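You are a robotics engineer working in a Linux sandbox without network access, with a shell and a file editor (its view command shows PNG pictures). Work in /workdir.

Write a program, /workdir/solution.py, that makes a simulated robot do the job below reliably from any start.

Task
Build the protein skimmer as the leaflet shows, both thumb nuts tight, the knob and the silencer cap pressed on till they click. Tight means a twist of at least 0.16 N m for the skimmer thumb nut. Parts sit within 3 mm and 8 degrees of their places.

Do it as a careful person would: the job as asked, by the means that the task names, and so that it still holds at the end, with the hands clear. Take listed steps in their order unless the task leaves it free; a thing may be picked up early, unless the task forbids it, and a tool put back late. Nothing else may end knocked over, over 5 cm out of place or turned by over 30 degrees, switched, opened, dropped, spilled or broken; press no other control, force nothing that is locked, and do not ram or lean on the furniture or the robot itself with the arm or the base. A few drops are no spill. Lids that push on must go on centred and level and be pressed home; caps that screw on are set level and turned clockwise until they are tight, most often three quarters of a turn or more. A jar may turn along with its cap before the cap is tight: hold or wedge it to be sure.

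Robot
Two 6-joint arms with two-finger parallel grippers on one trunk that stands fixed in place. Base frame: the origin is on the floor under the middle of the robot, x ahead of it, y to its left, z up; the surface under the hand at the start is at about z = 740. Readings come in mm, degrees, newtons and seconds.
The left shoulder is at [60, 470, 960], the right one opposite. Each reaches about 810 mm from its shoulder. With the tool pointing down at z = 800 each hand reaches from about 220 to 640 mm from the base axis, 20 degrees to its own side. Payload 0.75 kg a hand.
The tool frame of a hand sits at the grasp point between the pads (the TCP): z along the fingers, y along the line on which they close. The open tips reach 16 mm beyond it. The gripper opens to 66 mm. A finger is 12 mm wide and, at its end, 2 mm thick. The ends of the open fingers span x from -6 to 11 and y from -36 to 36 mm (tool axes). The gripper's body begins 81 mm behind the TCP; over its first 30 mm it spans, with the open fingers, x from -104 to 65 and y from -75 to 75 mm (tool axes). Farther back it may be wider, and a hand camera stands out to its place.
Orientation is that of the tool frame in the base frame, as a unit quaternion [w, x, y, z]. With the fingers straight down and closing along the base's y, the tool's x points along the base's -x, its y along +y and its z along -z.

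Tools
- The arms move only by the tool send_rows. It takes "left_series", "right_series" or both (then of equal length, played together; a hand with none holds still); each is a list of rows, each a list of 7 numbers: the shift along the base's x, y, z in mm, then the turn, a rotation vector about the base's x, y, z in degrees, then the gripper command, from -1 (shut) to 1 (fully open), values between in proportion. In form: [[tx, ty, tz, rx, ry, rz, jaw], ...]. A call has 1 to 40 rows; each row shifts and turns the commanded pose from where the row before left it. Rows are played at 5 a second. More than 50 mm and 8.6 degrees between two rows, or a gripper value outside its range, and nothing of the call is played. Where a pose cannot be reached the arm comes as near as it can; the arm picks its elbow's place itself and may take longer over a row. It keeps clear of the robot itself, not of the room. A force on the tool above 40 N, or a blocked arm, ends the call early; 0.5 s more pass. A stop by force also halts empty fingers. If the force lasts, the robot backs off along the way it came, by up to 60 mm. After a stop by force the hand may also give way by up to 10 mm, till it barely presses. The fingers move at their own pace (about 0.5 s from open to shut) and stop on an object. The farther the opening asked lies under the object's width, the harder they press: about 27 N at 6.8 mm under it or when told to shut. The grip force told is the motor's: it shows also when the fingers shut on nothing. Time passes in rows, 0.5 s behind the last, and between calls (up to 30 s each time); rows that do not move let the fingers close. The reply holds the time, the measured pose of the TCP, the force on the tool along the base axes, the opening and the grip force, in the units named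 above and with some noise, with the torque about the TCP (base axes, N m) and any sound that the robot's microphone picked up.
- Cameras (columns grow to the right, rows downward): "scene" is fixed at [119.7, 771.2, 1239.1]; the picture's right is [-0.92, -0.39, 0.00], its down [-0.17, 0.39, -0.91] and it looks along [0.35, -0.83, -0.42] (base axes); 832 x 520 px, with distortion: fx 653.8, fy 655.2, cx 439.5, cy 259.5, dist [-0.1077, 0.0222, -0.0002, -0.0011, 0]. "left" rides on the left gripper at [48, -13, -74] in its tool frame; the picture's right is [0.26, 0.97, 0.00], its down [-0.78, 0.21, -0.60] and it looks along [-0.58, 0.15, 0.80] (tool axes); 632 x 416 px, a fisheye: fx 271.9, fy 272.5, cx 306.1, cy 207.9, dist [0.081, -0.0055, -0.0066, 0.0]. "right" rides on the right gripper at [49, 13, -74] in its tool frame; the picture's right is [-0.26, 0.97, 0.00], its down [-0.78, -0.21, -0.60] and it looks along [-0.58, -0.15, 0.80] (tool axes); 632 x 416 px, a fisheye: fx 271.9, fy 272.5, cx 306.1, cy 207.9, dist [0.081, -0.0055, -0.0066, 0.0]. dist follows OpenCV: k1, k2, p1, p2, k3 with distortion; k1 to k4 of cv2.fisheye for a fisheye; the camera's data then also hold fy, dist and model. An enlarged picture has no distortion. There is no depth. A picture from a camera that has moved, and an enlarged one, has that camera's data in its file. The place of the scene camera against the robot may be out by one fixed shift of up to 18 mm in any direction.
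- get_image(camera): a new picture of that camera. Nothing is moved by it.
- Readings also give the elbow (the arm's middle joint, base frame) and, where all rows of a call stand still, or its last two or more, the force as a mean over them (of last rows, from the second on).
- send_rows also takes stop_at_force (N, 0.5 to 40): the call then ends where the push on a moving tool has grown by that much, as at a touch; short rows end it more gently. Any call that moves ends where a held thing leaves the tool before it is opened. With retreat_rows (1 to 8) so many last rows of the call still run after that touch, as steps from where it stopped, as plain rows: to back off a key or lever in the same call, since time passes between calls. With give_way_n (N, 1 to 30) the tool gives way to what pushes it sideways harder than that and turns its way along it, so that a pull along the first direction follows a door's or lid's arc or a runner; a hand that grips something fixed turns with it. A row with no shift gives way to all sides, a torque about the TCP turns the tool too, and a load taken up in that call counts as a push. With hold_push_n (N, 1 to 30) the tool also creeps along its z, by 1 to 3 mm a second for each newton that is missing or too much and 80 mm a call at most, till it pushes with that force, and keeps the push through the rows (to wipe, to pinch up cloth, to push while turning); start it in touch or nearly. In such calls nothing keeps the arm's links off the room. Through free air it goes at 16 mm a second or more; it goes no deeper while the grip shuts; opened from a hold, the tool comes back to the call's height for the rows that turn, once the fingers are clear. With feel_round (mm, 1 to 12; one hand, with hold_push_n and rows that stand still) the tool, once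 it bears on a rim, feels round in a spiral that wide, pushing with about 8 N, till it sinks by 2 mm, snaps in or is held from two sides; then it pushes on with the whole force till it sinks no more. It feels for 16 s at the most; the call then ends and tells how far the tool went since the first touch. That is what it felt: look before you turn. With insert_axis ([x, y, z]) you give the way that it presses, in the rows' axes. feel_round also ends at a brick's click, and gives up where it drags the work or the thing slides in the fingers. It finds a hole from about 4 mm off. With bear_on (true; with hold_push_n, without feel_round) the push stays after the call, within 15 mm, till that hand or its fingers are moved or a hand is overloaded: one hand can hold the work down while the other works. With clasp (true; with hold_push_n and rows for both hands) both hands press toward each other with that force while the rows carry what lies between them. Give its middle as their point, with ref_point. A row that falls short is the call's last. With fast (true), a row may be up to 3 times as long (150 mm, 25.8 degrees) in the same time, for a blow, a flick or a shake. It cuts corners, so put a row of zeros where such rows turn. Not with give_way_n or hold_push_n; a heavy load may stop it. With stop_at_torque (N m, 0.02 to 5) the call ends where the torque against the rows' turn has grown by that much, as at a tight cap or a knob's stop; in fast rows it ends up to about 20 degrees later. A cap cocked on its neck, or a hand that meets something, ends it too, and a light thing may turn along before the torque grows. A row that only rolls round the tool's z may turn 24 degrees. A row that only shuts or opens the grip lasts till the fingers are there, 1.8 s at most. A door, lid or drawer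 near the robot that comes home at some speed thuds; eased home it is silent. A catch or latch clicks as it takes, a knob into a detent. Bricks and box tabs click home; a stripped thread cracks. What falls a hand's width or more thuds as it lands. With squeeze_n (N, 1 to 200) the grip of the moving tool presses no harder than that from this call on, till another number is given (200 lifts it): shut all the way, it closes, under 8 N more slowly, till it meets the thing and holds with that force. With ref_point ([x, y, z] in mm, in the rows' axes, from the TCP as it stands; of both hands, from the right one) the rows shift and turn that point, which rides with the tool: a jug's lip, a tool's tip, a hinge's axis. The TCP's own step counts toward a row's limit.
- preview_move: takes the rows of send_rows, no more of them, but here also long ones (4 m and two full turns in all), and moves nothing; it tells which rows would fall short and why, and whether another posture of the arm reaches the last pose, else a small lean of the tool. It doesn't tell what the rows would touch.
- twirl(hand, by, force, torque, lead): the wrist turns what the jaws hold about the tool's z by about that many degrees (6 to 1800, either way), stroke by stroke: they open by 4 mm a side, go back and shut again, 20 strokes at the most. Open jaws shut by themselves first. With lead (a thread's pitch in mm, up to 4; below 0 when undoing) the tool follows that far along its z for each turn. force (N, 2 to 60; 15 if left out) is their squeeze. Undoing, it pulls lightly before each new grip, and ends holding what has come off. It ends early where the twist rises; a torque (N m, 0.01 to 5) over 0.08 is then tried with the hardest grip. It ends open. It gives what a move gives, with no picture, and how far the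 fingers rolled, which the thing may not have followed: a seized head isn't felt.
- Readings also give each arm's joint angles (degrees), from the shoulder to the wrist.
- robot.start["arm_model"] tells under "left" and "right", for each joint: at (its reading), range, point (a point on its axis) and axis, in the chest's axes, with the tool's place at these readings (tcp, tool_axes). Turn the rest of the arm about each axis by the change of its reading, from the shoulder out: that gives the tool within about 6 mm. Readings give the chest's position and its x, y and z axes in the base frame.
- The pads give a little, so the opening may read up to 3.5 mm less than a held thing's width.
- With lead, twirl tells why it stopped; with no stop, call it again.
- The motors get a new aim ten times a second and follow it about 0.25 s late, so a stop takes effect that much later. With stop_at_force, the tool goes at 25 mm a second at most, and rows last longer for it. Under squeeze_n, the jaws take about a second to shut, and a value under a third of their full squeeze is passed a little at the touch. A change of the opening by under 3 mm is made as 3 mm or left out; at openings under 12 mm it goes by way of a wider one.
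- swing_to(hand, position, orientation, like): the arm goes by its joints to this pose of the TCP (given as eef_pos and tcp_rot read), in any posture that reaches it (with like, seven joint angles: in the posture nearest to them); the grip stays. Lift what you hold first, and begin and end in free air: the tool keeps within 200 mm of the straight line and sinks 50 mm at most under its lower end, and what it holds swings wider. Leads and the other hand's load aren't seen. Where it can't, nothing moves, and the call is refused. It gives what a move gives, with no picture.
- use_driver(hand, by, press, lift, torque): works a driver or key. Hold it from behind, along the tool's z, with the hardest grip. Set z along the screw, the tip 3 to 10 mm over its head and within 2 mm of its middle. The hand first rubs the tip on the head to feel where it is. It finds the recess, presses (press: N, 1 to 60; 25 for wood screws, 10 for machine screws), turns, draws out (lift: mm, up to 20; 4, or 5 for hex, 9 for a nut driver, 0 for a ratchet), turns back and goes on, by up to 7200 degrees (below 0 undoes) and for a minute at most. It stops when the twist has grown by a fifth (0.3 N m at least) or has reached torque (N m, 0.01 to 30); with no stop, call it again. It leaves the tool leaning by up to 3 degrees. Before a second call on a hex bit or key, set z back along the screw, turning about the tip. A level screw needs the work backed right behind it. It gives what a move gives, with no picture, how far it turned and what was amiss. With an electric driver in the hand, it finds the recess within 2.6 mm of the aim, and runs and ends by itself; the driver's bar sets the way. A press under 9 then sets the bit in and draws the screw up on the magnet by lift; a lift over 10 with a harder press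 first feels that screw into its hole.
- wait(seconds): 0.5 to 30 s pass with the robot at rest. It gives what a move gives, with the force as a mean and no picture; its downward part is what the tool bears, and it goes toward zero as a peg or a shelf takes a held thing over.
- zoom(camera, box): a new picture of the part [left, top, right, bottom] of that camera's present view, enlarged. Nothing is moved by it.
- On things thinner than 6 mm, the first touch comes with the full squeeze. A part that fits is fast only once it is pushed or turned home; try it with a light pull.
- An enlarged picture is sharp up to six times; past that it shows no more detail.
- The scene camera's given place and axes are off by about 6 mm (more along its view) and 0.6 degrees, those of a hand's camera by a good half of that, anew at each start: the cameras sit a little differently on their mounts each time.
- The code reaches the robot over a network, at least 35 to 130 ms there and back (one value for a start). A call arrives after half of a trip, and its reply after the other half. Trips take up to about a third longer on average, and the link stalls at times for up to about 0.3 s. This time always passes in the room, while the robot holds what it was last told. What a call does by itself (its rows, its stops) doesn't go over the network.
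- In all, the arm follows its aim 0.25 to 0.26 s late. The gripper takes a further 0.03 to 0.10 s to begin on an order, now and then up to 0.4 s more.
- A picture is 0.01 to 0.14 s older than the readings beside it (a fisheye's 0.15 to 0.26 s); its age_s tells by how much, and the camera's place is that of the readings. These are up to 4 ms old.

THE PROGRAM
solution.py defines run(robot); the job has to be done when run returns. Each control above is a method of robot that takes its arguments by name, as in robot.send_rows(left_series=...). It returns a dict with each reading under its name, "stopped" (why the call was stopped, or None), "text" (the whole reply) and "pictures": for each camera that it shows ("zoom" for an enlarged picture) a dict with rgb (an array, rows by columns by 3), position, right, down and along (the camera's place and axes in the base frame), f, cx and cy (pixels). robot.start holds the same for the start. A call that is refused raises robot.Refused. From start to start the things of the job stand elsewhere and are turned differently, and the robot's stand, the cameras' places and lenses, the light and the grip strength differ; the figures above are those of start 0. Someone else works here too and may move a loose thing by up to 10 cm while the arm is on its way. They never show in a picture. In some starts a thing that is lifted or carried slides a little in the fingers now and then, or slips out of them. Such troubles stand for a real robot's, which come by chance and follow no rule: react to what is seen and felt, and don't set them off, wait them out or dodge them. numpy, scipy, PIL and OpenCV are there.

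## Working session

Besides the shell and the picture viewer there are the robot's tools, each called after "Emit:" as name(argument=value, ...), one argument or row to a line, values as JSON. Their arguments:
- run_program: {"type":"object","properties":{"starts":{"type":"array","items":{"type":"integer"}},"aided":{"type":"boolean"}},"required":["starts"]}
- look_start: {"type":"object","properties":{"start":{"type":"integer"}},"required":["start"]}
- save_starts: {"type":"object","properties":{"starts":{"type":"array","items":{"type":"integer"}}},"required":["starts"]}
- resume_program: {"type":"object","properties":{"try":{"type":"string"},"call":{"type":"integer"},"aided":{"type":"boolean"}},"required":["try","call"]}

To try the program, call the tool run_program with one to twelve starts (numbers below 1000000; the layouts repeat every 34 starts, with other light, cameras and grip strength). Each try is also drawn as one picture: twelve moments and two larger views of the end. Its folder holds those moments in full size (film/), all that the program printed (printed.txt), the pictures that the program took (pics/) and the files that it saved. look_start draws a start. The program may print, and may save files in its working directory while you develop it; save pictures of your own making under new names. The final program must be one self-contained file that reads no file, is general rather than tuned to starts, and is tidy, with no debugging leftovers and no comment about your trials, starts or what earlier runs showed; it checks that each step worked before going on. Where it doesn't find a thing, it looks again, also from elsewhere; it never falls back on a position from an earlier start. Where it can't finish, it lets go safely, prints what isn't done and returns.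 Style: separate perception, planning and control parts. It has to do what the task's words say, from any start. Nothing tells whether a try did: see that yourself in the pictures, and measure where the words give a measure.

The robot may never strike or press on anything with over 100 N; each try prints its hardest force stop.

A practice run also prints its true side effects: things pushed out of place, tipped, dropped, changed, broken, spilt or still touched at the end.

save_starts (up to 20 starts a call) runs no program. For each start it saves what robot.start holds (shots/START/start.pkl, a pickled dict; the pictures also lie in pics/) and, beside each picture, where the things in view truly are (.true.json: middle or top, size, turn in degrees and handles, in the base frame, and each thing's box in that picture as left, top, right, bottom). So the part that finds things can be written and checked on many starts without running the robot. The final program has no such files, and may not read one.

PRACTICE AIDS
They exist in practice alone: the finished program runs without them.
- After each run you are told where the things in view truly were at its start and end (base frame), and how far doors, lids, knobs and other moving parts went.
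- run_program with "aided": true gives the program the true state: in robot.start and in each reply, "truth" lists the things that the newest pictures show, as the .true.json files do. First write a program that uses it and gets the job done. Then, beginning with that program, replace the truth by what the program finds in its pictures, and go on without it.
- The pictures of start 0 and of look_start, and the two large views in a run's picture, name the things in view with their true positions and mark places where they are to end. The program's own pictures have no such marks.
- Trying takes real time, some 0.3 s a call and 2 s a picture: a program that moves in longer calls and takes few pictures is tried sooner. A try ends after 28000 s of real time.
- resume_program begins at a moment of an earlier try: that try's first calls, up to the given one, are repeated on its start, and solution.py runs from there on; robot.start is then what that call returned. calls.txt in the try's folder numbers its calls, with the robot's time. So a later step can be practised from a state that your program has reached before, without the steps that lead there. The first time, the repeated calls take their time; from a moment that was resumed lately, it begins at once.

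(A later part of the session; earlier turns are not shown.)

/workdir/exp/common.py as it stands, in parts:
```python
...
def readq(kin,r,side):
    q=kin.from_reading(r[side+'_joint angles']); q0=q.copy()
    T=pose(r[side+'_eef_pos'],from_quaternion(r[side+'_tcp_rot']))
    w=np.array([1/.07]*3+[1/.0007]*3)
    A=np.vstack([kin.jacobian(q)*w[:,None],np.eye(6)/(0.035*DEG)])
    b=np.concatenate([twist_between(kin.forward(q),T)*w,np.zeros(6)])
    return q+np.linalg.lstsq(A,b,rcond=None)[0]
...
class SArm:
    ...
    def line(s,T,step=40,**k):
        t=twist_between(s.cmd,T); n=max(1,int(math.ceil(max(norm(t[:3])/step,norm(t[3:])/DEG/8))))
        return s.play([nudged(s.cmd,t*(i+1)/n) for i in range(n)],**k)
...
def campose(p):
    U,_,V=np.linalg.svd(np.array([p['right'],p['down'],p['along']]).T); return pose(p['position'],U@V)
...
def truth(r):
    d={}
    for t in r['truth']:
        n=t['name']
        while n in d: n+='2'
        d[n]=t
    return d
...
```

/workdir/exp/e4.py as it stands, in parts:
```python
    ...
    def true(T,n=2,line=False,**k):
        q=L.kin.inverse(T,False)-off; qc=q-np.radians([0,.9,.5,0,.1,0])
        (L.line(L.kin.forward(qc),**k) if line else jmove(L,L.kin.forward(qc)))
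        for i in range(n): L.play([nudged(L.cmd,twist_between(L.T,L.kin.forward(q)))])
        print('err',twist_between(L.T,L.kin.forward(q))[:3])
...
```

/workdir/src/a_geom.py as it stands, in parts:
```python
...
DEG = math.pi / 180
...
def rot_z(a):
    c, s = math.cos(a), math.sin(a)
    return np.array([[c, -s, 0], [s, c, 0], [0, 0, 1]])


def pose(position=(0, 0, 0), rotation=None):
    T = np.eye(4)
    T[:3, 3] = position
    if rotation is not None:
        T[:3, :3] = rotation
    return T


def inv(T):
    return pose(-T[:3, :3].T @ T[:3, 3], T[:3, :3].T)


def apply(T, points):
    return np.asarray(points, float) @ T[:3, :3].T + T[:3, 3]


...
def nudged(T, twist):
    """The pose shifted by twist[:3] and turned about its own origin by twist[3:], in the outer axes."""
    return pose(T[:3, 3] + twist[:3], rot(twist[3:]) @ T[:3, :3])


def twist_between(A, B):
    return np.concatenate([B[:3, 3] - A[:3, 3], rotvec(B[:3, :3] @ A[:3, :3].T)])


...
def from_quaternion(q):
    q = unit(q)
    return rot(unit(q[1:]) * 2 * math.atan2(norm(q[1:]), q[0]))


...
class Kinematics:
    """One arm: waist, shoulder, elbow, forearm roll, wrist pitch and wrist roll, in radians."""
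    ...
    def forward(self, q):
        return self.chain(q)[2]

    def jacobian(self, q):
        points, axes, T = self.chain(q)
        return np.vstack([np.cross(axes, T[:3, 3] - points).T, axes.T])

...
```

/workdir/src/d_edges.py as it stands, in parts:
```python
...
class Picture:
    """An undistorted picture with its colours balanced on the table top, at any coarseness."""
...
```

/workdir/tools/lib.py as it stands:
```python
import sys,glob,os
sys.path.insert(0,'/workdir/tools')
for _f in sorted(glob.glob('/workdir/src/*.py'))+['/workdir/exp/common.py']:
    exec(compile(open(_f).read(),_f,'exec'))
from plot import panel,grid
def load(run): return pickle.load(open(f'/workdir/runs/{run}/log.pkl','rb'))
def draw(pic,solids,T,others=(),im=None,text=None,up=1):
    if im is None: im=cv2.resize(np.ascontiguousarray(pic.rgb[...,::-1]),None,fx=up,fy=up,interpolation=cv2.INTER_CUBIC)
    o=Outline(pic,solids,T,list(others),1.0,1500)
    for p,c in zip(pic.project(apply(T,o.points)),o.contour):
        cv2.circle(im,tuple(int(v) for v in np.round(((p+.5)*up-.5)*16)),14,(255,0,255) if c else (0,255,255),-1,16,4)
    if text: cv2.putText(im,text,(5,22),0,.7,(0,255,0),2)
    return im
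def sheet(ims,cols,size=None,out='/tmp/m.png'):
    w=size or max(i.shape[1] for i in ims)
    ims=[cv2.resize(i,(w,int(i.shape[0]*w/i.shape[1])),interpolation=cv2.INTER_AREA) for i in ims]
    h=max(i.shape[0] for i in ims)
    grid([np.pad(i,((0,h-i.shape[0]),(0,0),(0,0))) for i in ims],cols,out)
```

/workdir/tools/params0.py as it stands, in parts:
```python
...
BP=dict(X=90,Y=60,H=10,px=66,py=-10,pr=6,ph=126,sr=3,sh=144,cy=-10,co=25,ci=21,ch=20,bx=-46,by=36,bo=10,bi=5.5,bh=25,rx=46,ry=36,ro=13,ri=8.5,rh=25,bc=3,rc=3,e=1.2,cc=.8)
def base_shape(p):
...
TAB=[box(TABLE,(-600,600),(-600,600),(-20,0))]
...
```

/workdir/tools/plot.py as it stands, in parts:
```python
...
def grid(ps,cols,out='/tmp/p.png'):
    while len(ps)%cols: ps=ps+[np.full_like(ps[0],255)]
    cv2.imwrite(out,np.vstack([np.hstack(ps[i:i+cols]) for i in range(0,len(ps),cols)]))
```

View /tmp/m.png

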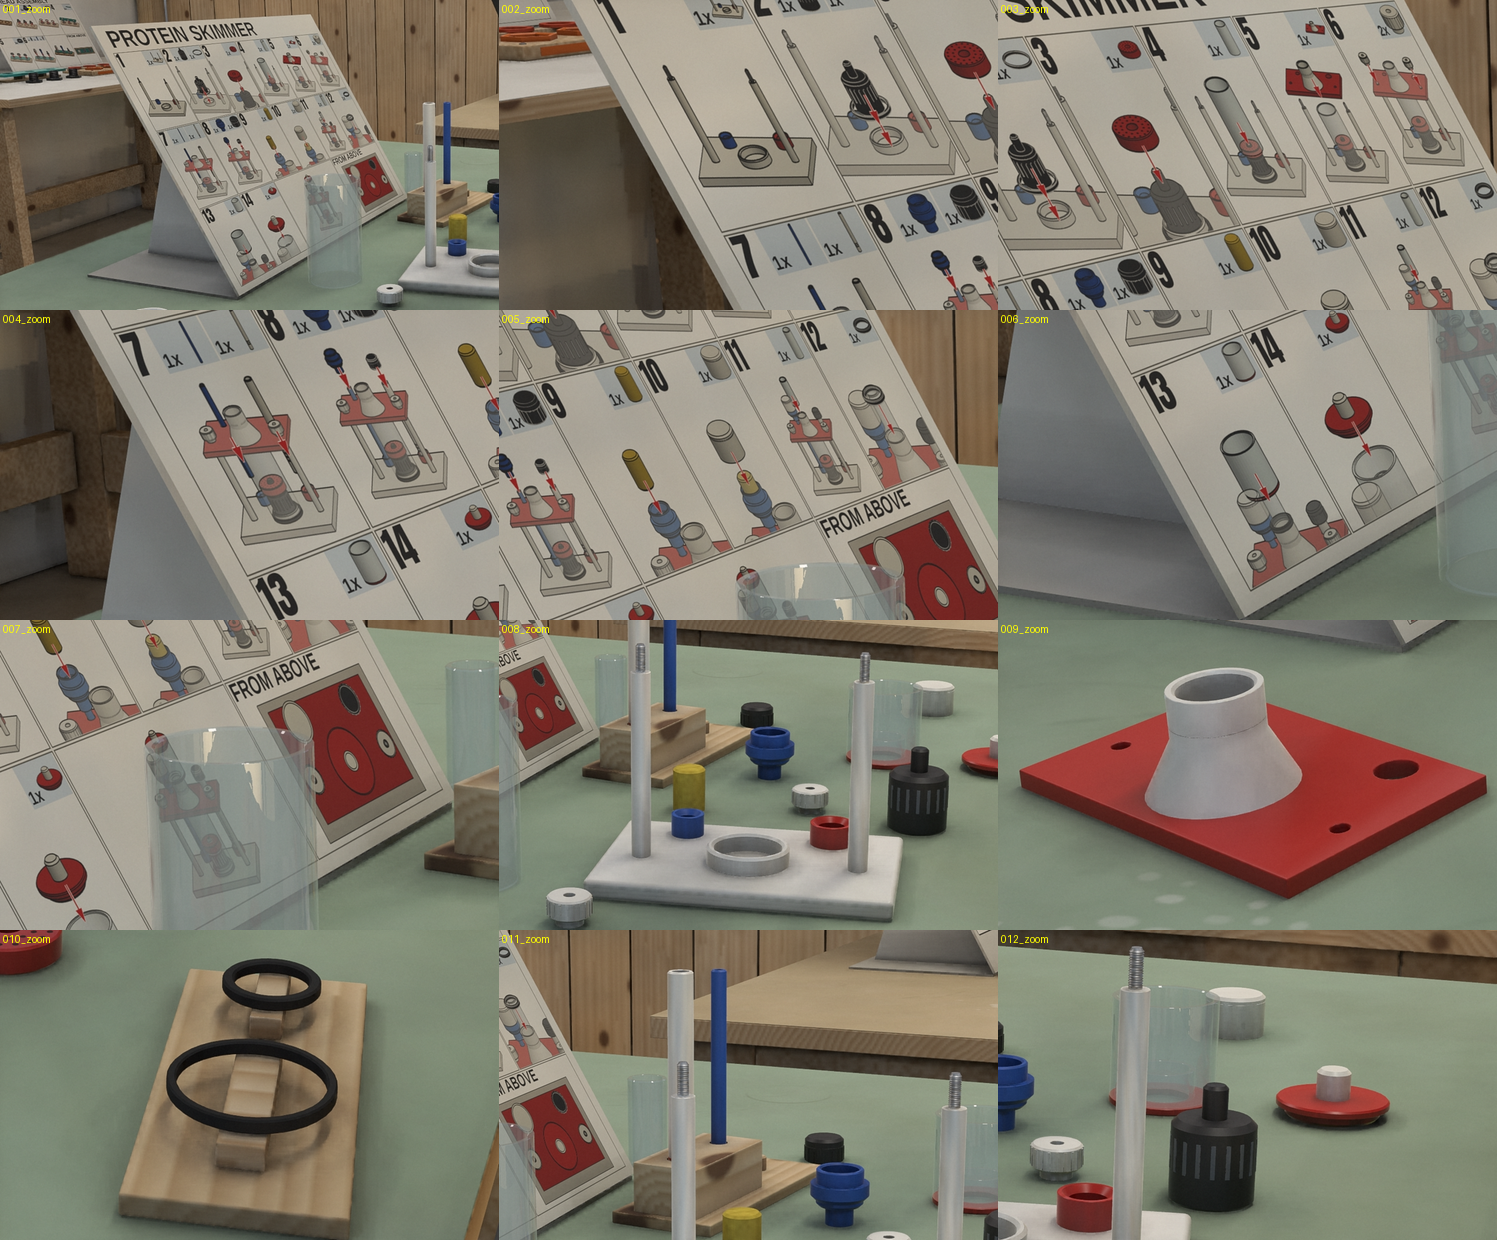

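```bash
cd /workdir; cat > /tmp/a.py <<'E'
import sys; sys.path.insert(0,'/workdir/tools')
from lib import *
L=load('006_start3')
ims=[e['rep']['pictures']['zoom']['rgb'][...,::-1] for e in L if e['tag']=='view' and e['call']=='zoom']
print(len(ims))
sheet(ims[:8],4,440)
ims=[e['rep']['pictures']['zoom']['rgb'][...,::-1] for e in L if e['tag']=='grip' and e['call']=='zoom']
sheet(ims,4,480,out='/tmp/n.png')
E
python3 /tmp/a.py; cat tools/cal.py
```

```text
6
from params0 import *
from scipy.optimize import least_squares
D=pickle.load(open('/tmp/cal.pkl','rb'))
def levers(kin,q):
    pts,ax,T=kin.chain(q); sh,el,wr=pts[0],pts[2],pts[3]
    M=[((sh+el)/2*0+sh+(el-sh)*.7,.79,1),(el+(wr-el)*.5,.74,2),(wr+T[:3,2]*100-T[:3,0]*5,.8,5)]
    return np.array([sum(np.dot(np.cross(p-pts[j],[0,0,-9.81*m]),ax[j])/1000 for p,m,l in M if l>=j) for j in range(6)])
def fit(rows,terms,show=True):
    side=rows[0]['side']; kin=Kinematics(side,[60,470 if side=='left' else -470,960])
    t=rows[0]['truth']; B0=pose([*t['centre'][:2],740],rot_z(t['yaw']*DEG))
    Ms=[inv(kin.forward(r['q']))@r['C'] for r in rows]; M0=nudged(Ms[0],np.mean([twist_between(Ms[0],m) for m in Ms],0))
    G=[levers(kin,r['q']) for r in rows]
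    Fe=[np.array([f(r['q'],g,r['q']-r['qc']) for j,n,f in terms]) for r,g in zip(rows,G)]
    def res(x,raw=False):
        B=nudged(B0,np.array([x[0],x[1],0,0,0,x[2]*DEG])); M=nudged(M0,x[3:9]*[1,1,1,DEG,DEG,DEG]); out=[]
        for r,fe in zip(rows,Fe):
            q=r['q'].copy()
            for (j,n,f),v,a in zip(terms,fe,x[9:]): q[j]+=v*a*DEG
            e=twist_between(kin.forward(q)@M,B@inv(r['T'])); out.append(e/[1,1,1,DEG,DEG,DEG])
        if raw: return np.array(out)
        return np.r_[(np.array(out)/[.5,.5,.5,.1,.1,.1]).ravel(),x[:3]/.3,x[3:9]/[3,3,3,.4,.4,.4],x[9:]/5]
    s=least_squares(res,np.zeros(9+len(terms)),loss='soft_l1',f_scale=2)
    e=res(s.x,True)
    if show: print(side,'raw',np.sqrt((res(s.x*0,True)**2).mean(0)),'rms',e.std(0),'\n   mount',s.x[3:9],' '.join('%s%d=%.2f'%(n,j,a) for (j,n,f),a in zip(terms,s.x[9:])))
    dq=np.array([np.linalg.solve(kin.jacobian(r['q']),np.r_[x[:3]+np.cross(x[3:]*DEG,kin.forward(r['q'])[:3,3]-r['C'][:3,3]),x[3:]*DEG])/DEG for r,x in zip(rows,e)])
    return dq,np.array(G),M0,e
OFF=[(j,'o',lambda q,g,d:1) for j in range(6)]
if __name__=='__main__':
    S=[]
    for run in D:
        for side in ('left','right'):
            rows=[r for r in D[run] if r['side']==side and r['quality']>.33]
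            dq,G,M0,e=fit(rows,OFF); S.append((dq,G,np.array([r['q'] for r in rows])/DEG,np.array([r['q']-r['qc'] for r in rows])/DEG))
    grid([panel([(s[k][:,j],s[0][:,j]) for s in S[:4]],f'dq{j} vs '+['','grav','q','q-cmd'][k],330,280,False) for k in (1,2,3) for j in range(6)],6)
```

View /tmp/m.png

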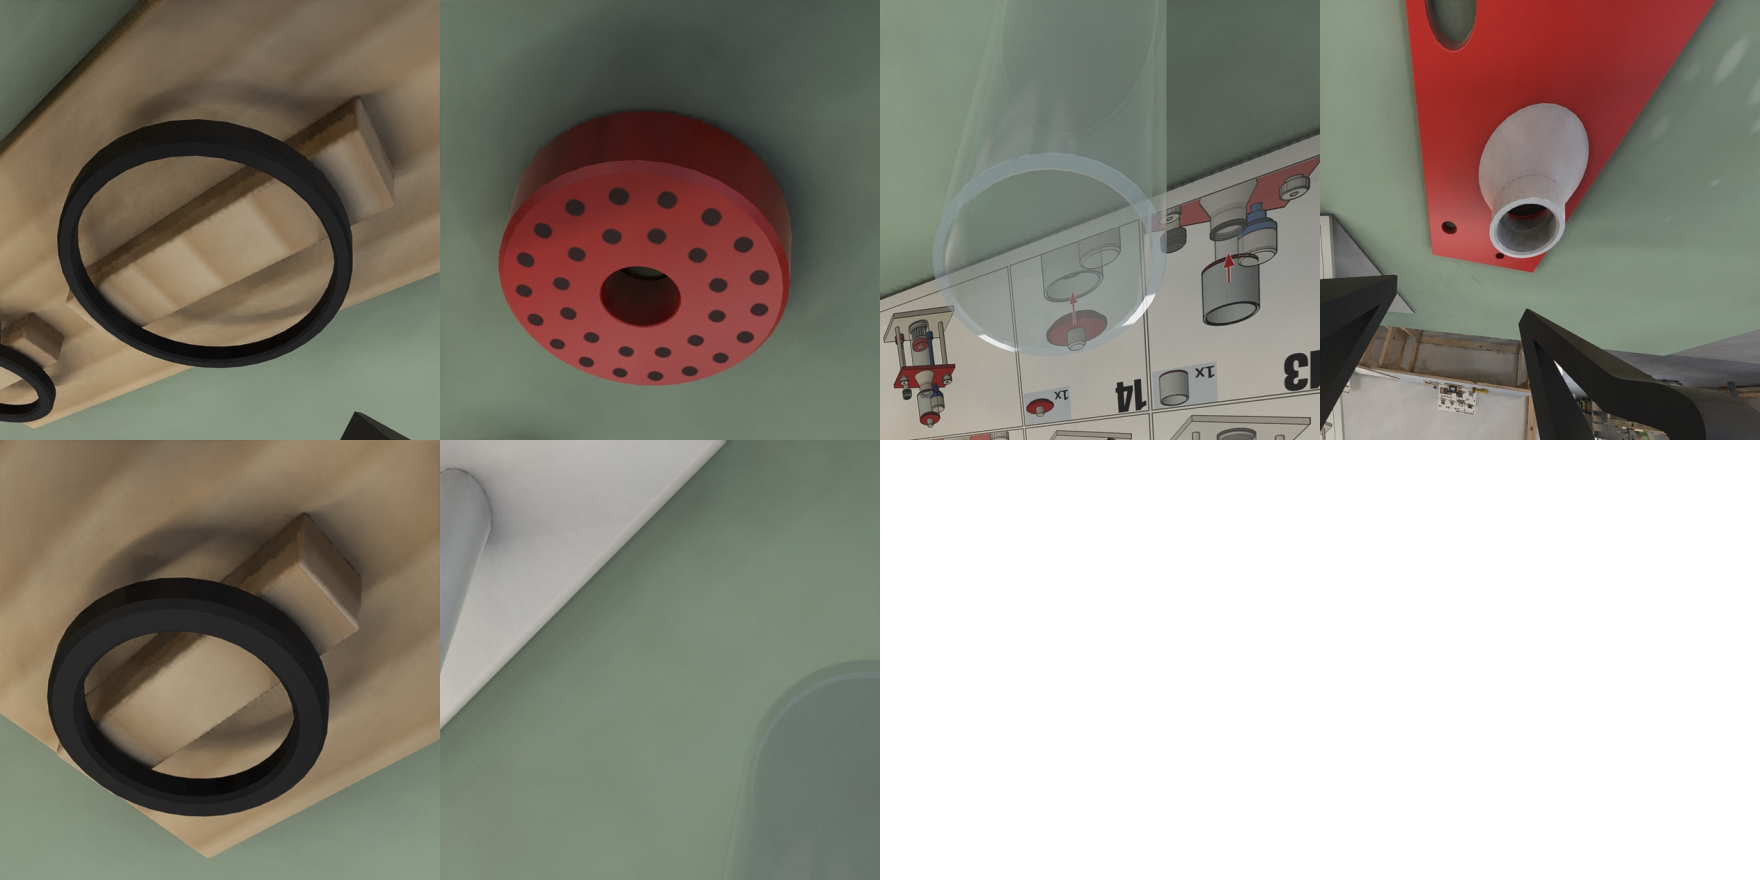

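View /tmp/n.png

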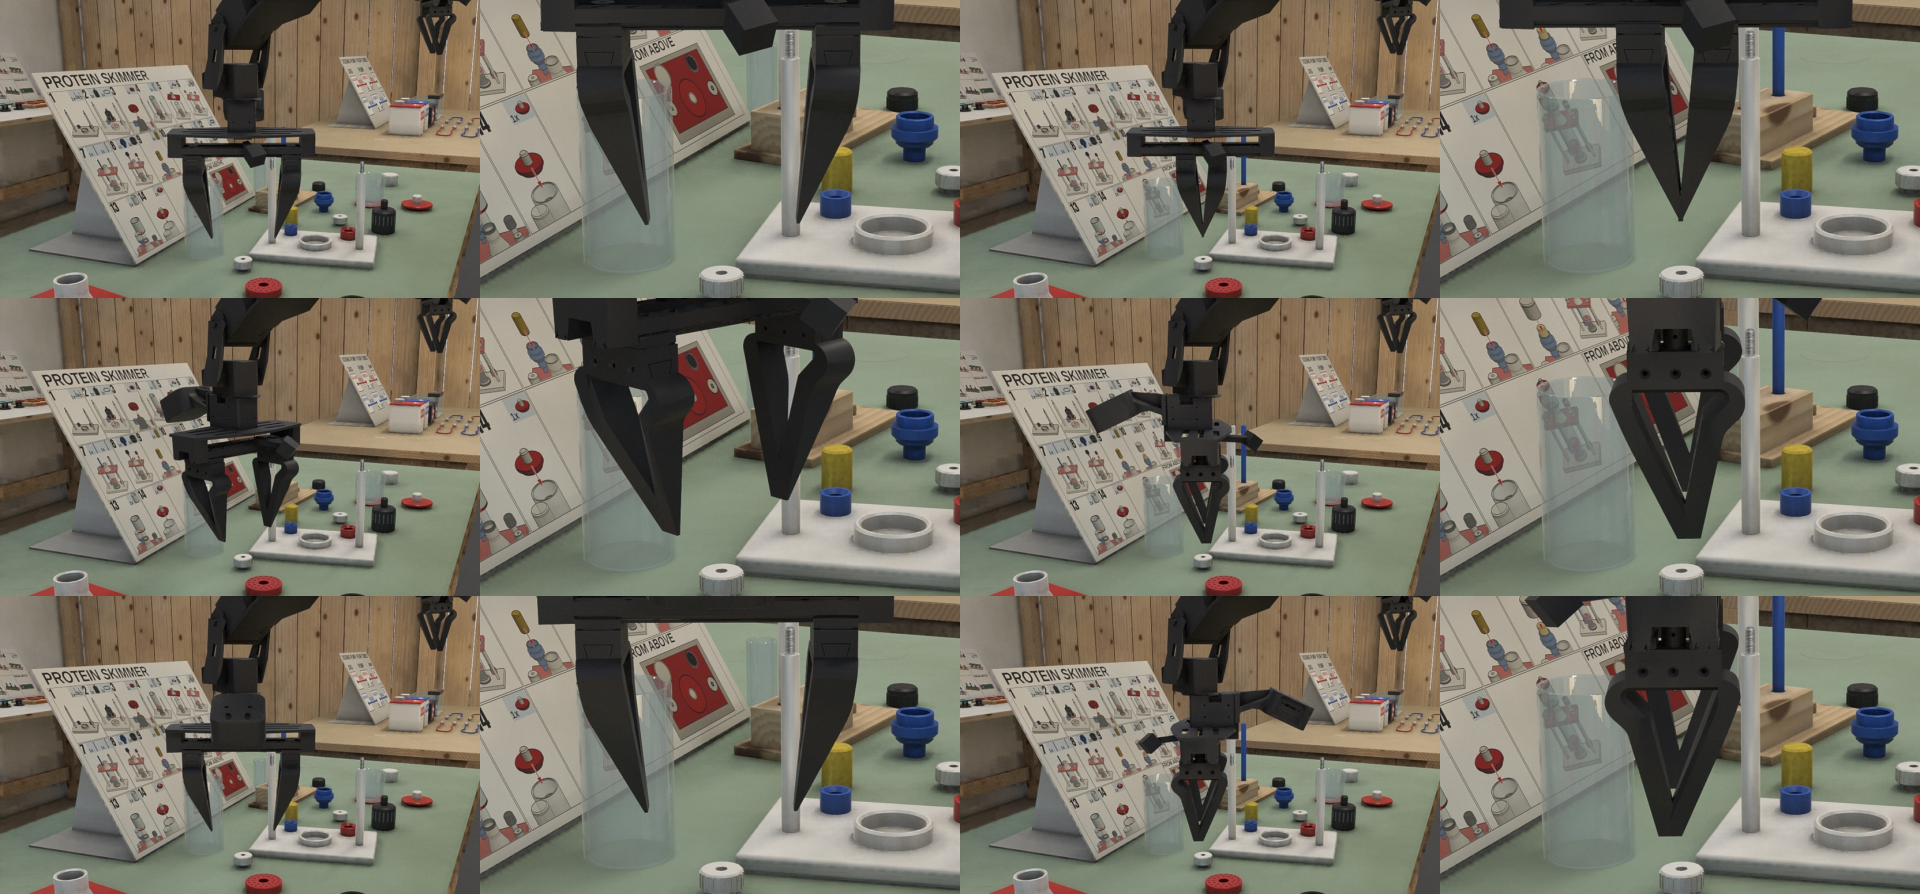

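```bash
cd /workdir; cat > tools/layouts.py <<'E'
from lib import *
import json
def layout(k):
    d={}
    for f in glob.glob(f'/workdir/shots/{k}/**/*.true.json',recursive=True):
        for t in json.load(open(f))['things']:
            n=t['name']
            if n in d and d[n]['centre']!=t['centre']: n+='2'
            d[n]=t
    return d
if __name__=='__main__':
    ims=[];far={}
    for k in range(20):
        im=np.full((250,440,3),255,np.uint8); P=lambda x,y:(int(220-y*.42),int(250-(x-180)*.42))
        for s in(1,-1): cv2.circle(im,P(60,470*s),int(570*.42),(200,200,200),1,16)
        cv2.line(im,P(215,600),P(215,-600),(0,150,0))
        for n,t in layout(k).items():
            x,y,_=t['centre']; a,b,_=t['size']
            far.setdefault(n,[]).append(round(math.hypot(x-60,470-abs(y))))
            if a>100:
                T=pose([x,y,0],rot_z(t['yaw']*DEG)); cv2.polylines(im,[np.array([P(*apply(T,[i*a/2,j*b/2,0])[:2]) for i,j in((1,1),(1,-1),(-1,-1),(-1,1))])],True,(0,0,200) if 'cone' in n else (0,0,0),1,16)
                cv2.circle(im,P(*apply(T,[46,36,0])[:2]),4,(0,0,255),-1)
            else:
                cv2.circle(im,P(x,y),int(a*.21),(200,0,0),1,16); cv2.putText(im,n.replace('skimmer ','').replace('silencer f','f').replace('air s','s')[:3],P(x+a/2,y+15),0,.33,(0,0,0))
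        cv2.putText(im,str(k),(3,14),0,.5,(0,0,0)); im[-1]=0; im[:,-1]=0; ims.append(im)
    grid(ims,4)
    for n in far: print(n,sorted(far[n]))
E
cd tools; python3 layouts.py
```

```text
skimmer base [514, 527, 541, 557, 566, 568, 575, 576, 581, 589, 590, 600, 605, 607, 608, 614, 641, 648, 648, 672]
large seal [280, 289, 292, 305, 315, 323, 323, 332, 339, 340, 345, 358, 363, 368, 401, 402, 407, 412, 414, 415]
skimmer pump [262, 312, 367, 435, 449, 454, 458, 478, 483, 486, 499, 531, 555, 556, 570, 581, 612, 665, 709, 716]
bubble plate [301, 356, 398, 423, 430, 431, 452, 459, 463, 470, 474, 479, 480, 493, 500, 532, 578, 599, 664, 701]
body tube [295, 295, 318, 348, 364, 386, 399, 415, 430, 431, 448, 451, 484, 485, 489, 501, 508, 514, 582, 638]
cone plate [474, 532, 535, 537, 538, 539, 543, 545, 549, 550, 575, 582, 584, 587, 588, 588, 603, 605, 606, 629]
outlet pipe [492, 530, 540, 540, 554, 566, 576, 586, 599, 600, 607, 610, 612, 625, 626, 628, 630, 635, 642, 675]
air pipe [489, 514, 527, 532, 533, 547, 548, 564, 578, 580, 581, 583, 587, 588, 592, 606, 608, 610, 623, 644]
air silencer [299, 314, 344, 422, 426, 479, 486, 506, 506, 517, 521, 560, 574, 582, 603, 609, 611, 632, 640, 690]
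silencer foam [319, 328, 337, 360, 372, 383, 402, 415, 483, 495, 496, 498, 507, 523, 542, 545, 562, 663, 710, 711]
neck tube [353, 355, 369, 373, 410, 448, 455, 462, 478, 482, 484, 508, 527, 529, 542, 568, 583, 598, 614, 660]
small seal [315, 325, 354, 367, 375, 378, 378, 379, 380, 389, 402, 417, 426, 427, 446, 461, 471, 485, 486, 488]
collection cup [298, 311, 330, 363, 371, 379, 384, 424, 427, 429, 432, 436, 456, 470, 475, 490, 532, 635, 655, 678]
cup lid [295, 297, 316, 318, 345, 384, 391, 394, 394, 395, 408, 415, 423, 438, 453, 479, 508, 537, 624, 676]
skimmer thumb nut [355, 386, 471, 481, 481, 518, 521, 528, 531, 546, 548, 601, 614, 623, 647, 649, 658, 696, 704, 717]
skimmer thumb nut2 [322, 339, 365, 373, 375, 402, 434, 440, 441, 449, 454, 464, 482, 494, 497, 503, 553, 681, 698, 704]
```

View /tmp/p.png

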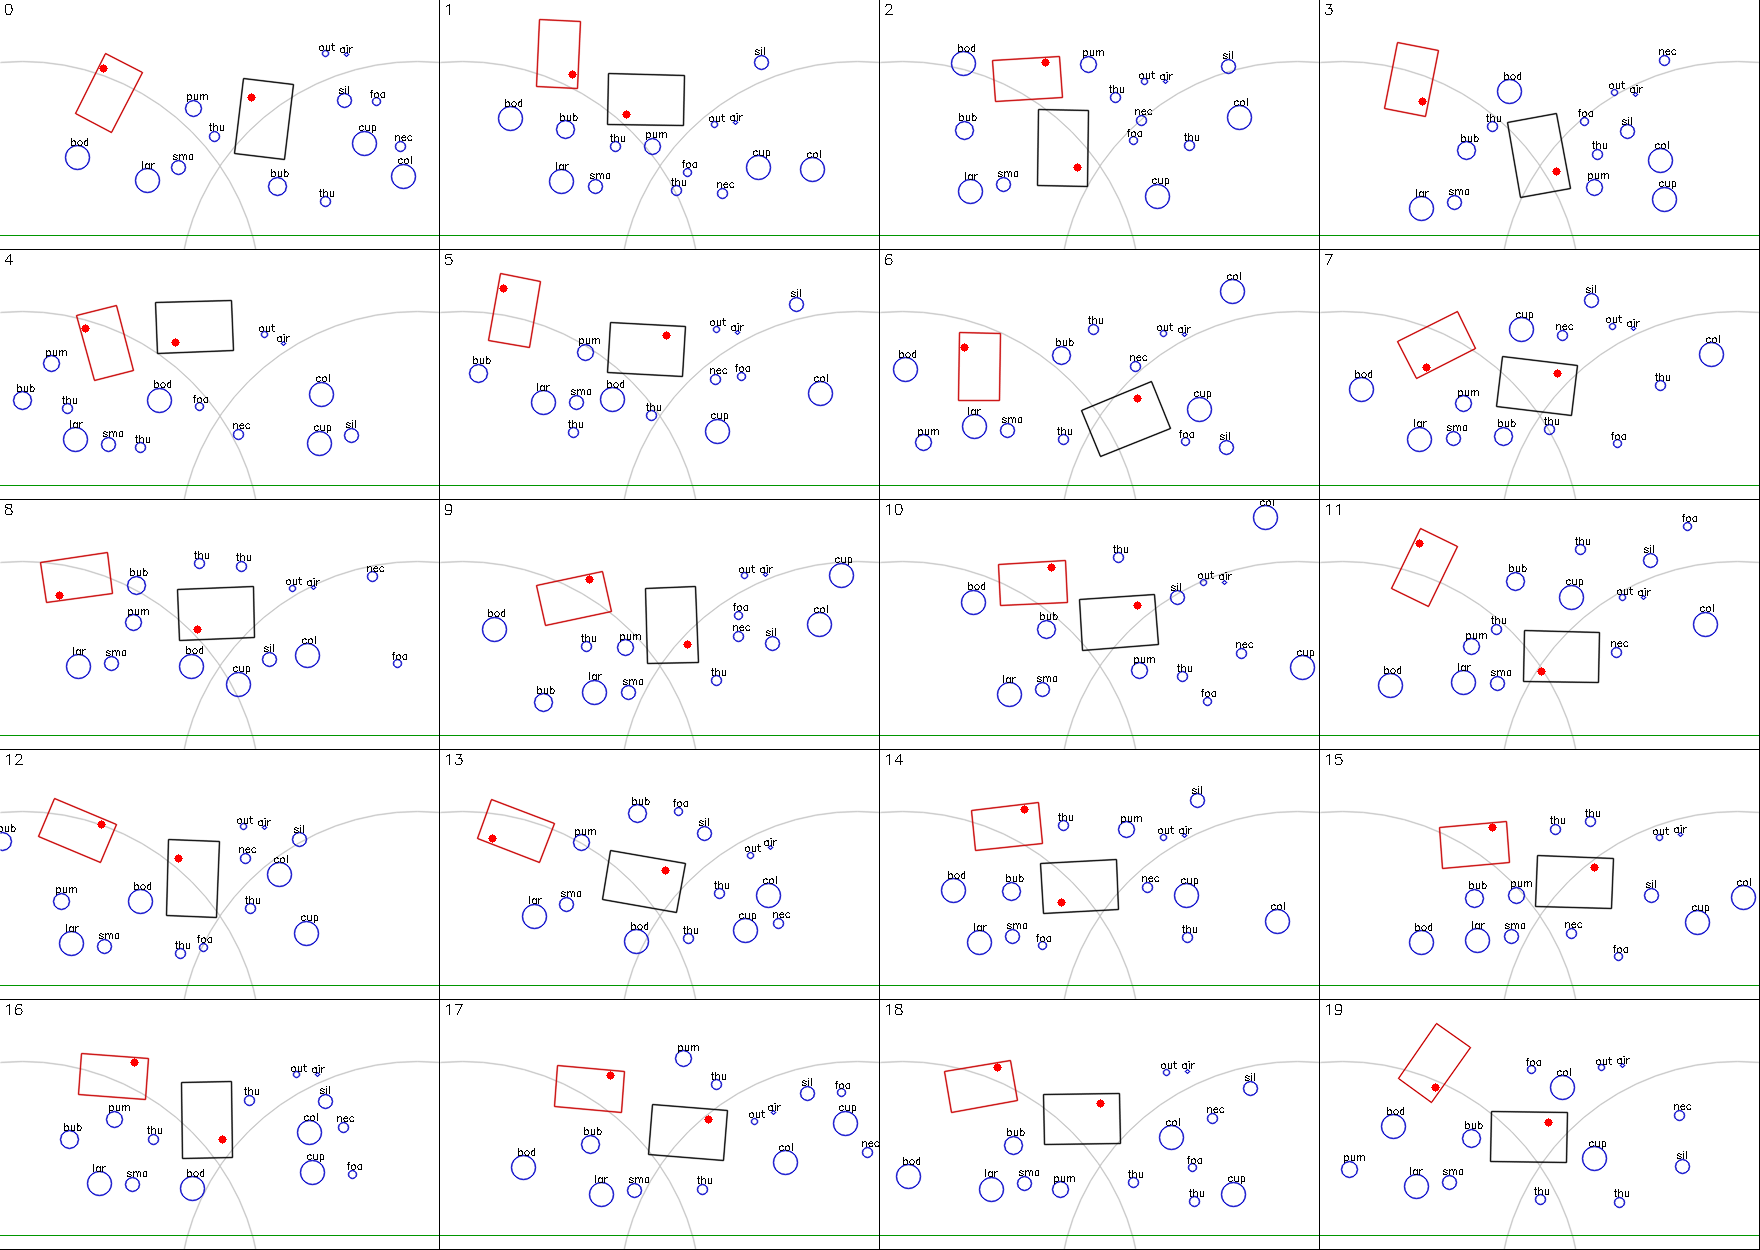

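```bash
cd /workdir; cat > src/e_world.py <<'E'


# ======================================================================
# Perception: one estimate of the arms' errors, the cameras and all things
# ======================================================================

def spreads(level=0.0, height=0.0, tilt=0.0, turn=0.0):
    """Standard deviations of a twist, from millimetres and degrees."""
    return np.array([level, level, height, tilt * DEG, tilt * DEG, turn * DEG])


def both_parts(R):
    """A rotation as it acts on twists."""
    return np.kron(np.eye(2), R)


class Frame:
    """A pose in its parent's axes, or in the room's if it has none."""

    def __init__(self, estimate, parent, local, spread):
        self.parent, self.local = parent, local
        self.slot = estimate.add(self, spread)

    @property
    def T(self):
        return pose_of(self.parent) @ self.local

    def motion(self):
        """The frame's twist in the room for each of its six errors."""
        return both_parts(pose_of(self.parent)[:3, :3])

    def correct(self, change):
        self.local = nudged(self.local, change)


def pose_of(frame):
    return np.eye(4) if frame is None else frame.T


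class Joints(Frame):
    """An arm's tool as its joints place it: each joint reads wrong by a fixed angle."""

    def __init__(self, estimate, kinematics):
        super().__init__(estimate, None, None, np.radians([0.8, 0.5, 0.5, 2.2, 2.0, 2.6]))
        self.kinematics, self.read, self.offsets = kinematics, np.zeros(6), np.zeros(6)

    @property
    def angles(self):
        return self.read + self.offsets

    def motion(self):
        return self.kinematics.jacobian(self.angles)

    def correct(self, change=0.0):
        self.offsets = self.offsets + change
        self.local = self.kinematics.forward(self.angles)


class Estimate:
    """A Kalman filter over frames that hang on one another."""

    def __init__(self):
        self.frames, self.P = [], np.zeros((0, 0))

    def add(self, frame, spread):
        slot = slice(len(self.P), len(self.P) + 6)
        self.P = np.pad(self.P, (0, 6))
        self.P[slot, slot] = np.diag(spread ** 2)
        self.frames.append(frame)
        return slot

    def sensitivity(self, frame, point):
        H = np.zeros((6, len(self.P)))
        while frame is not None:
            motion = frame.motion()
            motion[:3] += np.cross(motion[3:].T, point - frame.T[:3, 3]).T
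            H[:, frame.slot], frame = motion, frame.parent
        return H

    def relative(self, frame, observer):
        """The frame's pose in the observer's axes, and how that depends on all errors."""
        T, back = frame.T, inv(pose_of(observer))
        H = self.sensitivity(frame, T[:3, 3]) - self.sensitivity(observer, T[:3, 3])
        return back @ T, both_parts(back[:3, :3]) @ H

    def expected(self, frame, observer):
        """The frame's pose in the observer's axes, and its covariance."""
        T, H = self.relative(frame, observer)
        return T, H @ self.P @ H.T

    def observe(self, frame, observer, seen, information, pull=0.0):
        """Takes in that the frame lies at a pose in the observer's axes, as surely as the information says."""
        done = np.zeros(len(self.P))
        for _ in range(3):
            T, H = self.relative(frame, observer)
            gain = self.P @ H.T @ np.linalg.inv(np.eye(6) + information @ H @ self.P @ H.T)
            change = gain @ (pull + information @ (twist_between(T, seen) + H @ done)) - done
            for each in self.frames:
                each.correct(change[each.slot])
            done += change
            if np.abs(change.reshape(-1, 6) / spreads(1, 1, 0.3, 0.3)).max() < 1:
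                break
        self.P = self.P - gain @ information @ H @ self.P
        self.P = (self.P + self.P.T) / 2

    def attach(self, frame, parent):
        """From now on the frame moves with another one."""
        frame.local, H = self.relative(frame, parent)
        frame.parent = parent
        self.P[frame.slot] = H @ self.P
        self.P[:, frame.slot] = self.P @ H.T

    def loosen(self, frame, spread, about=None):
        """The frame may have moved: the spread is in the axes and about the origin of a pose, or the frame's own."""
        about = frame.T if about is None else about
        motion = both_parts(about[:3, :3]) * spread
        motion[:3] += np.cross(motion[3:].T, frame.T[:3, 3] - about[:3, 3]).T
        motion = frame.motion().T @ motion
        self.P[frame.slot, frame.slot] += motion @ motion.T

    def fade(self, frame, kept, spread):
        """Forgets part of what is known of a frame that strays round its parent."""
        frame.local = nudged(np.eye(4), kept * twist_between(np.eye(4), frame.local))
        self.P[frame.slot] *= kept
        self.P[:, frame.slot] *= kept
        self.P[frame.slot, frame.slot] += np.diag(spread ** 2) * (1 - kept ** 2)

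    def put(self, frame, parent, local, spread):
        """Forgets where the frame was, and starts anew from a guess."""
        self.fade(frame, 0.0, spread)
        frame.parent, frame.local = parent, local
E
cat > /tmp/t1.py <<'E'
import sys; sys.path.insert(0,'/workdir/tools')
from params0 import *
BP.update(H=11.5,ph=127.5,co=25.1,ci=20.75,ch=21,bo=10.3,bi=5.45,bh=25.6,ro=13.25,ri=8.6,rh=25.6,bc=2.8,rc=2.8,e=1.6)
S=base_shape(BP)
def calib(run,n=36,show=False):
    L=load(run); st=L[0]['rep']; k=run.split('start')[1]; pics=pickle.load(open(f'/workdir/shots/{k}/start.pkl','rb'))['pictures']
    t=truth(st)['skimmer base']; E=Estimate()
    B0=pose([*t['centre'][:2],740],rot_z(t['yaw']*DEG))
    B=Frame(E,None,nudged(B0,np.array([4,-5,0,0,0,.03])),spreads(6,.01,.01,2))
    out={}
    for side in ('left','right'):
        kin=Kinematics(side,[60,470 if side=='left' else -470,960]); J=Joints(E,kin)
        tl=Frame(E,J,np.eye(4),spreads(.3,.3,.07,.07))
        M=inv(pose(st[side+'_eef_pos'],from_quaternion(st[side+'_tcp_rot'])))@campose(pics[side])
        C=Frame(E,tl,M,spreads(2.5,2.5,.35,.35)); cnt=0; Q=[]
        for i,e in enumerate(L):
            if e['tag']=='pose' and e['call']=='zoom' and e['kw']['camera']==side and cnt<n:
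                cnt+=1; J.read=readq(kin,L[i-1]['rep'],side); J.correct(); E.fade(tl,0,spreads(.3,.3,.07,.07))
                pic=Picture(e['rep']['pictures']['zoom']); T,cov=E.expected(B,C)
                f=Fit(pic,S,T,cov,[(TAB,T,False)]).run(); Q.append(f.quality)
                d=twist_between(T,f.T)
                if f.quality>.3: E.observe(B,C,f.T,f.information,f.pull-f.information@d)
                if show: print(side,cnt,'q%.2f'%f.quality,d/spreads(1,1,1,1),J.offsets/DEG)
        print(run,side,'q',np.round(Q[:6],2),min(Q).round(2),'off',J.offsets/DEG,'sd',np.sqrt(np.diag(E.P)[J.slot])/DEG,'\n   mount',twist_between(M,C.local)/spreads(1,1,1,1),np.sqrt(np.diag(E.P)[C.slot])/spreads(1,1,1,1),'base',twist_between(B0,B.T)[[0,1,5]]/[1,1,DEG])
        out[side]=(J.offsets,C.local)
    return out
if __name__=='__main__':
    R={}
    for run in ('005_start0','005_start3','005_start12'):
        calib(run,6); R[run]=calib(run)
    pickle.dump(R,open('/workdir/tools/calib.pkl','wb'))
E
time python3 /tmp/t1.py
```

```text
005_start0 left q [0.57 0.59 0.53 0.57 0.53 0.58] 0.53 off [ 0.09  0.13 -0.13  0.9   1.72  0.74] sd [0.4  0.13 0.14 0.06 0.1  0.36] 
   mount [ 2.81  0.26 -2.05  0.07  0.08  0.01] [0.33 0.48 0.73 0.05 0.05 0.34] base [-1.28  3.28  0.39]
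005_start0 right q [0.59 0.43 0.43 0.63 0.59 0.57] 0.43 off [ 1.32  0.38 -0.23 -3.    0.55  0.26] sd [0.06 0.11 0.16 0.04 0.08 0.36] 
   mount [ 1.63  0.74 -3.36 -0.12  0.04  0.03] [0.3  0.41 0.4  0.05 0.05 0.34] base [-3.1   0.98  0.33]
005_start0 left q [0.57 0.59 0.53 0.57 0.53 0.58] 0.37 off [ 0.09  0.06 -0.05  0.87  1.67  0.72] sd [0.4  0.04 0.05 0.02 0.03 0.35] 
   mount [ 2.98  0.3  -2.    0.09  0.08  0.01] [0.14 0.34 0.19 0.02 0.02 0.34] base [-1.35  3.28  0.43]
005_start0 right q [0.59 0.43 0.43 0.63 0.58 0.57] 0.31 off [ 1.3   0.35 -0.22 -2.86  0.53  0.23] sd [0.02 0.03 0.04 0.02 0.03 0.34] 
   mount [ 1.91  1.14 -3.13 -0.03 -0.08 -0.  ] [0.14 0.32 0.15 0.02 0.02 0.34] base [-3.33  1.4   0.32]
005_start3 left q [0.7  0.57 0.69 0.61 0.62 0.66] 0.57 off [ 0.03  0.32 -0.24  2.13  2.61 -3.31] sd [0.47 0.07 0.09 0.04 0.06 0.36] 
   mount [-1.83  3.78 -0.08  0.1   0.13 -0.09] [0.33 0.41 0.38 0.05 0.05 0.34] base [-3.01  5.73  0.69]
005_start3 right q [0.66 0.48 0.64 0.56 0.57 0.5 ] 0.48 off [ 0.78 -0.04  0.21 -1.52  1.4  -1.52] sd [0.05 0.09 0.12 0.04 0.06 0.35] 
   mount [-1.45 -2.32  1.03  0.1   0.37 -0.  ] [0.25 0.39 0.36 0.04 0.05 0.34] base [-8.55  0.82  0.12]
005_start3 left q [0.7  0.57 0.69 0.61 0.62 0.66] 0.51 off [ 0.06  0.41 -0.41  2.11  2.66 -3.26] sd [0.46 0.04 0.05 0.02 0.03 0.35] 
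   mount [-1.98  3.43 -0.1   0.09  0.15 -0.07] [0.13 0.31 0.17 0.02 0.02 0.34] base [-2.98  5.27  0.62]
005_start3 right q [0.66 0.47 0.64 0.56 0.57 0.5 ] 0.4 off [ 0.75 -0.02  0.19 -1.52  1.38 -1.56] sd [0.02 0.04 0.05 0.02 0.03 0.35] 
   mount [-1.3  -2.5   1.3   0.09  0.31 -0.  ] [0.13 0.31 0.17 0.02 0.02 0.34] base [-7.95  0.88  0.1 ]
005_start12 left q [0.49 0.57 0.6  0.49 0.51 0.45] 0.45 off [ 0.65  0.23 -0.29 -2.06  0.56  1.79] sd [0.47 0.14 0.2  0.06 0.11 0.37] 
   mount [ 0.77  0.85 -2.4   0.29 -0.21  0.02] [0.34 0.43 0.57 0.06 0.06 0.34] base [-1.49 -2.4   0.19]
005_start12 right q [0.56 0.51 0.6  0.54 0.5  0.54] 0.5 off [-0.28 -0.22  0.23  0.46  0.76 -4.46] sd [0.07 0.12 0.13 0.09 0.08 0.36] 
   mount [-5.57  1.28 -1.65 -0.36 -0.33 -0.09] [0.34 0.52 0.67 0.06 0.05 0.34] base [-2.84 -2.73 -0.27]
005_start12 left q [0.49 0.57 0.6  0.49 0.51 0.45] 0.4 off [ 0.72 -0.01  0.04 -2.14  0.45  1.87] sd [0.46 0.04 0.05 0.02 0.03 0.35] 
   mount [ 0.45  0.54 -1.8   0.21 -0.21  0.02] [0.14 0.32 0.17 0.02 0.02 0.34] base [-1.89 -1.85  0.14]
005_start12 right q [0.55 0.52 0.6  0.54 0.48 0.54] 0.39 off [-0.22 -0.25  0.23  0.41  0.76 -4.44] sd [0.02 0.04 0.04 0.02 0.02 0.35] 
   mount [-6.18  0.84 -0.89 -0.39 -0.24 -0.14] [0.14 0.29 0.2  0.02 0.02 0.34] base [-2.77 -1.79 -0.14]
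real	0m19.189s
user	0m18.416s
sys	0m0.727s
```

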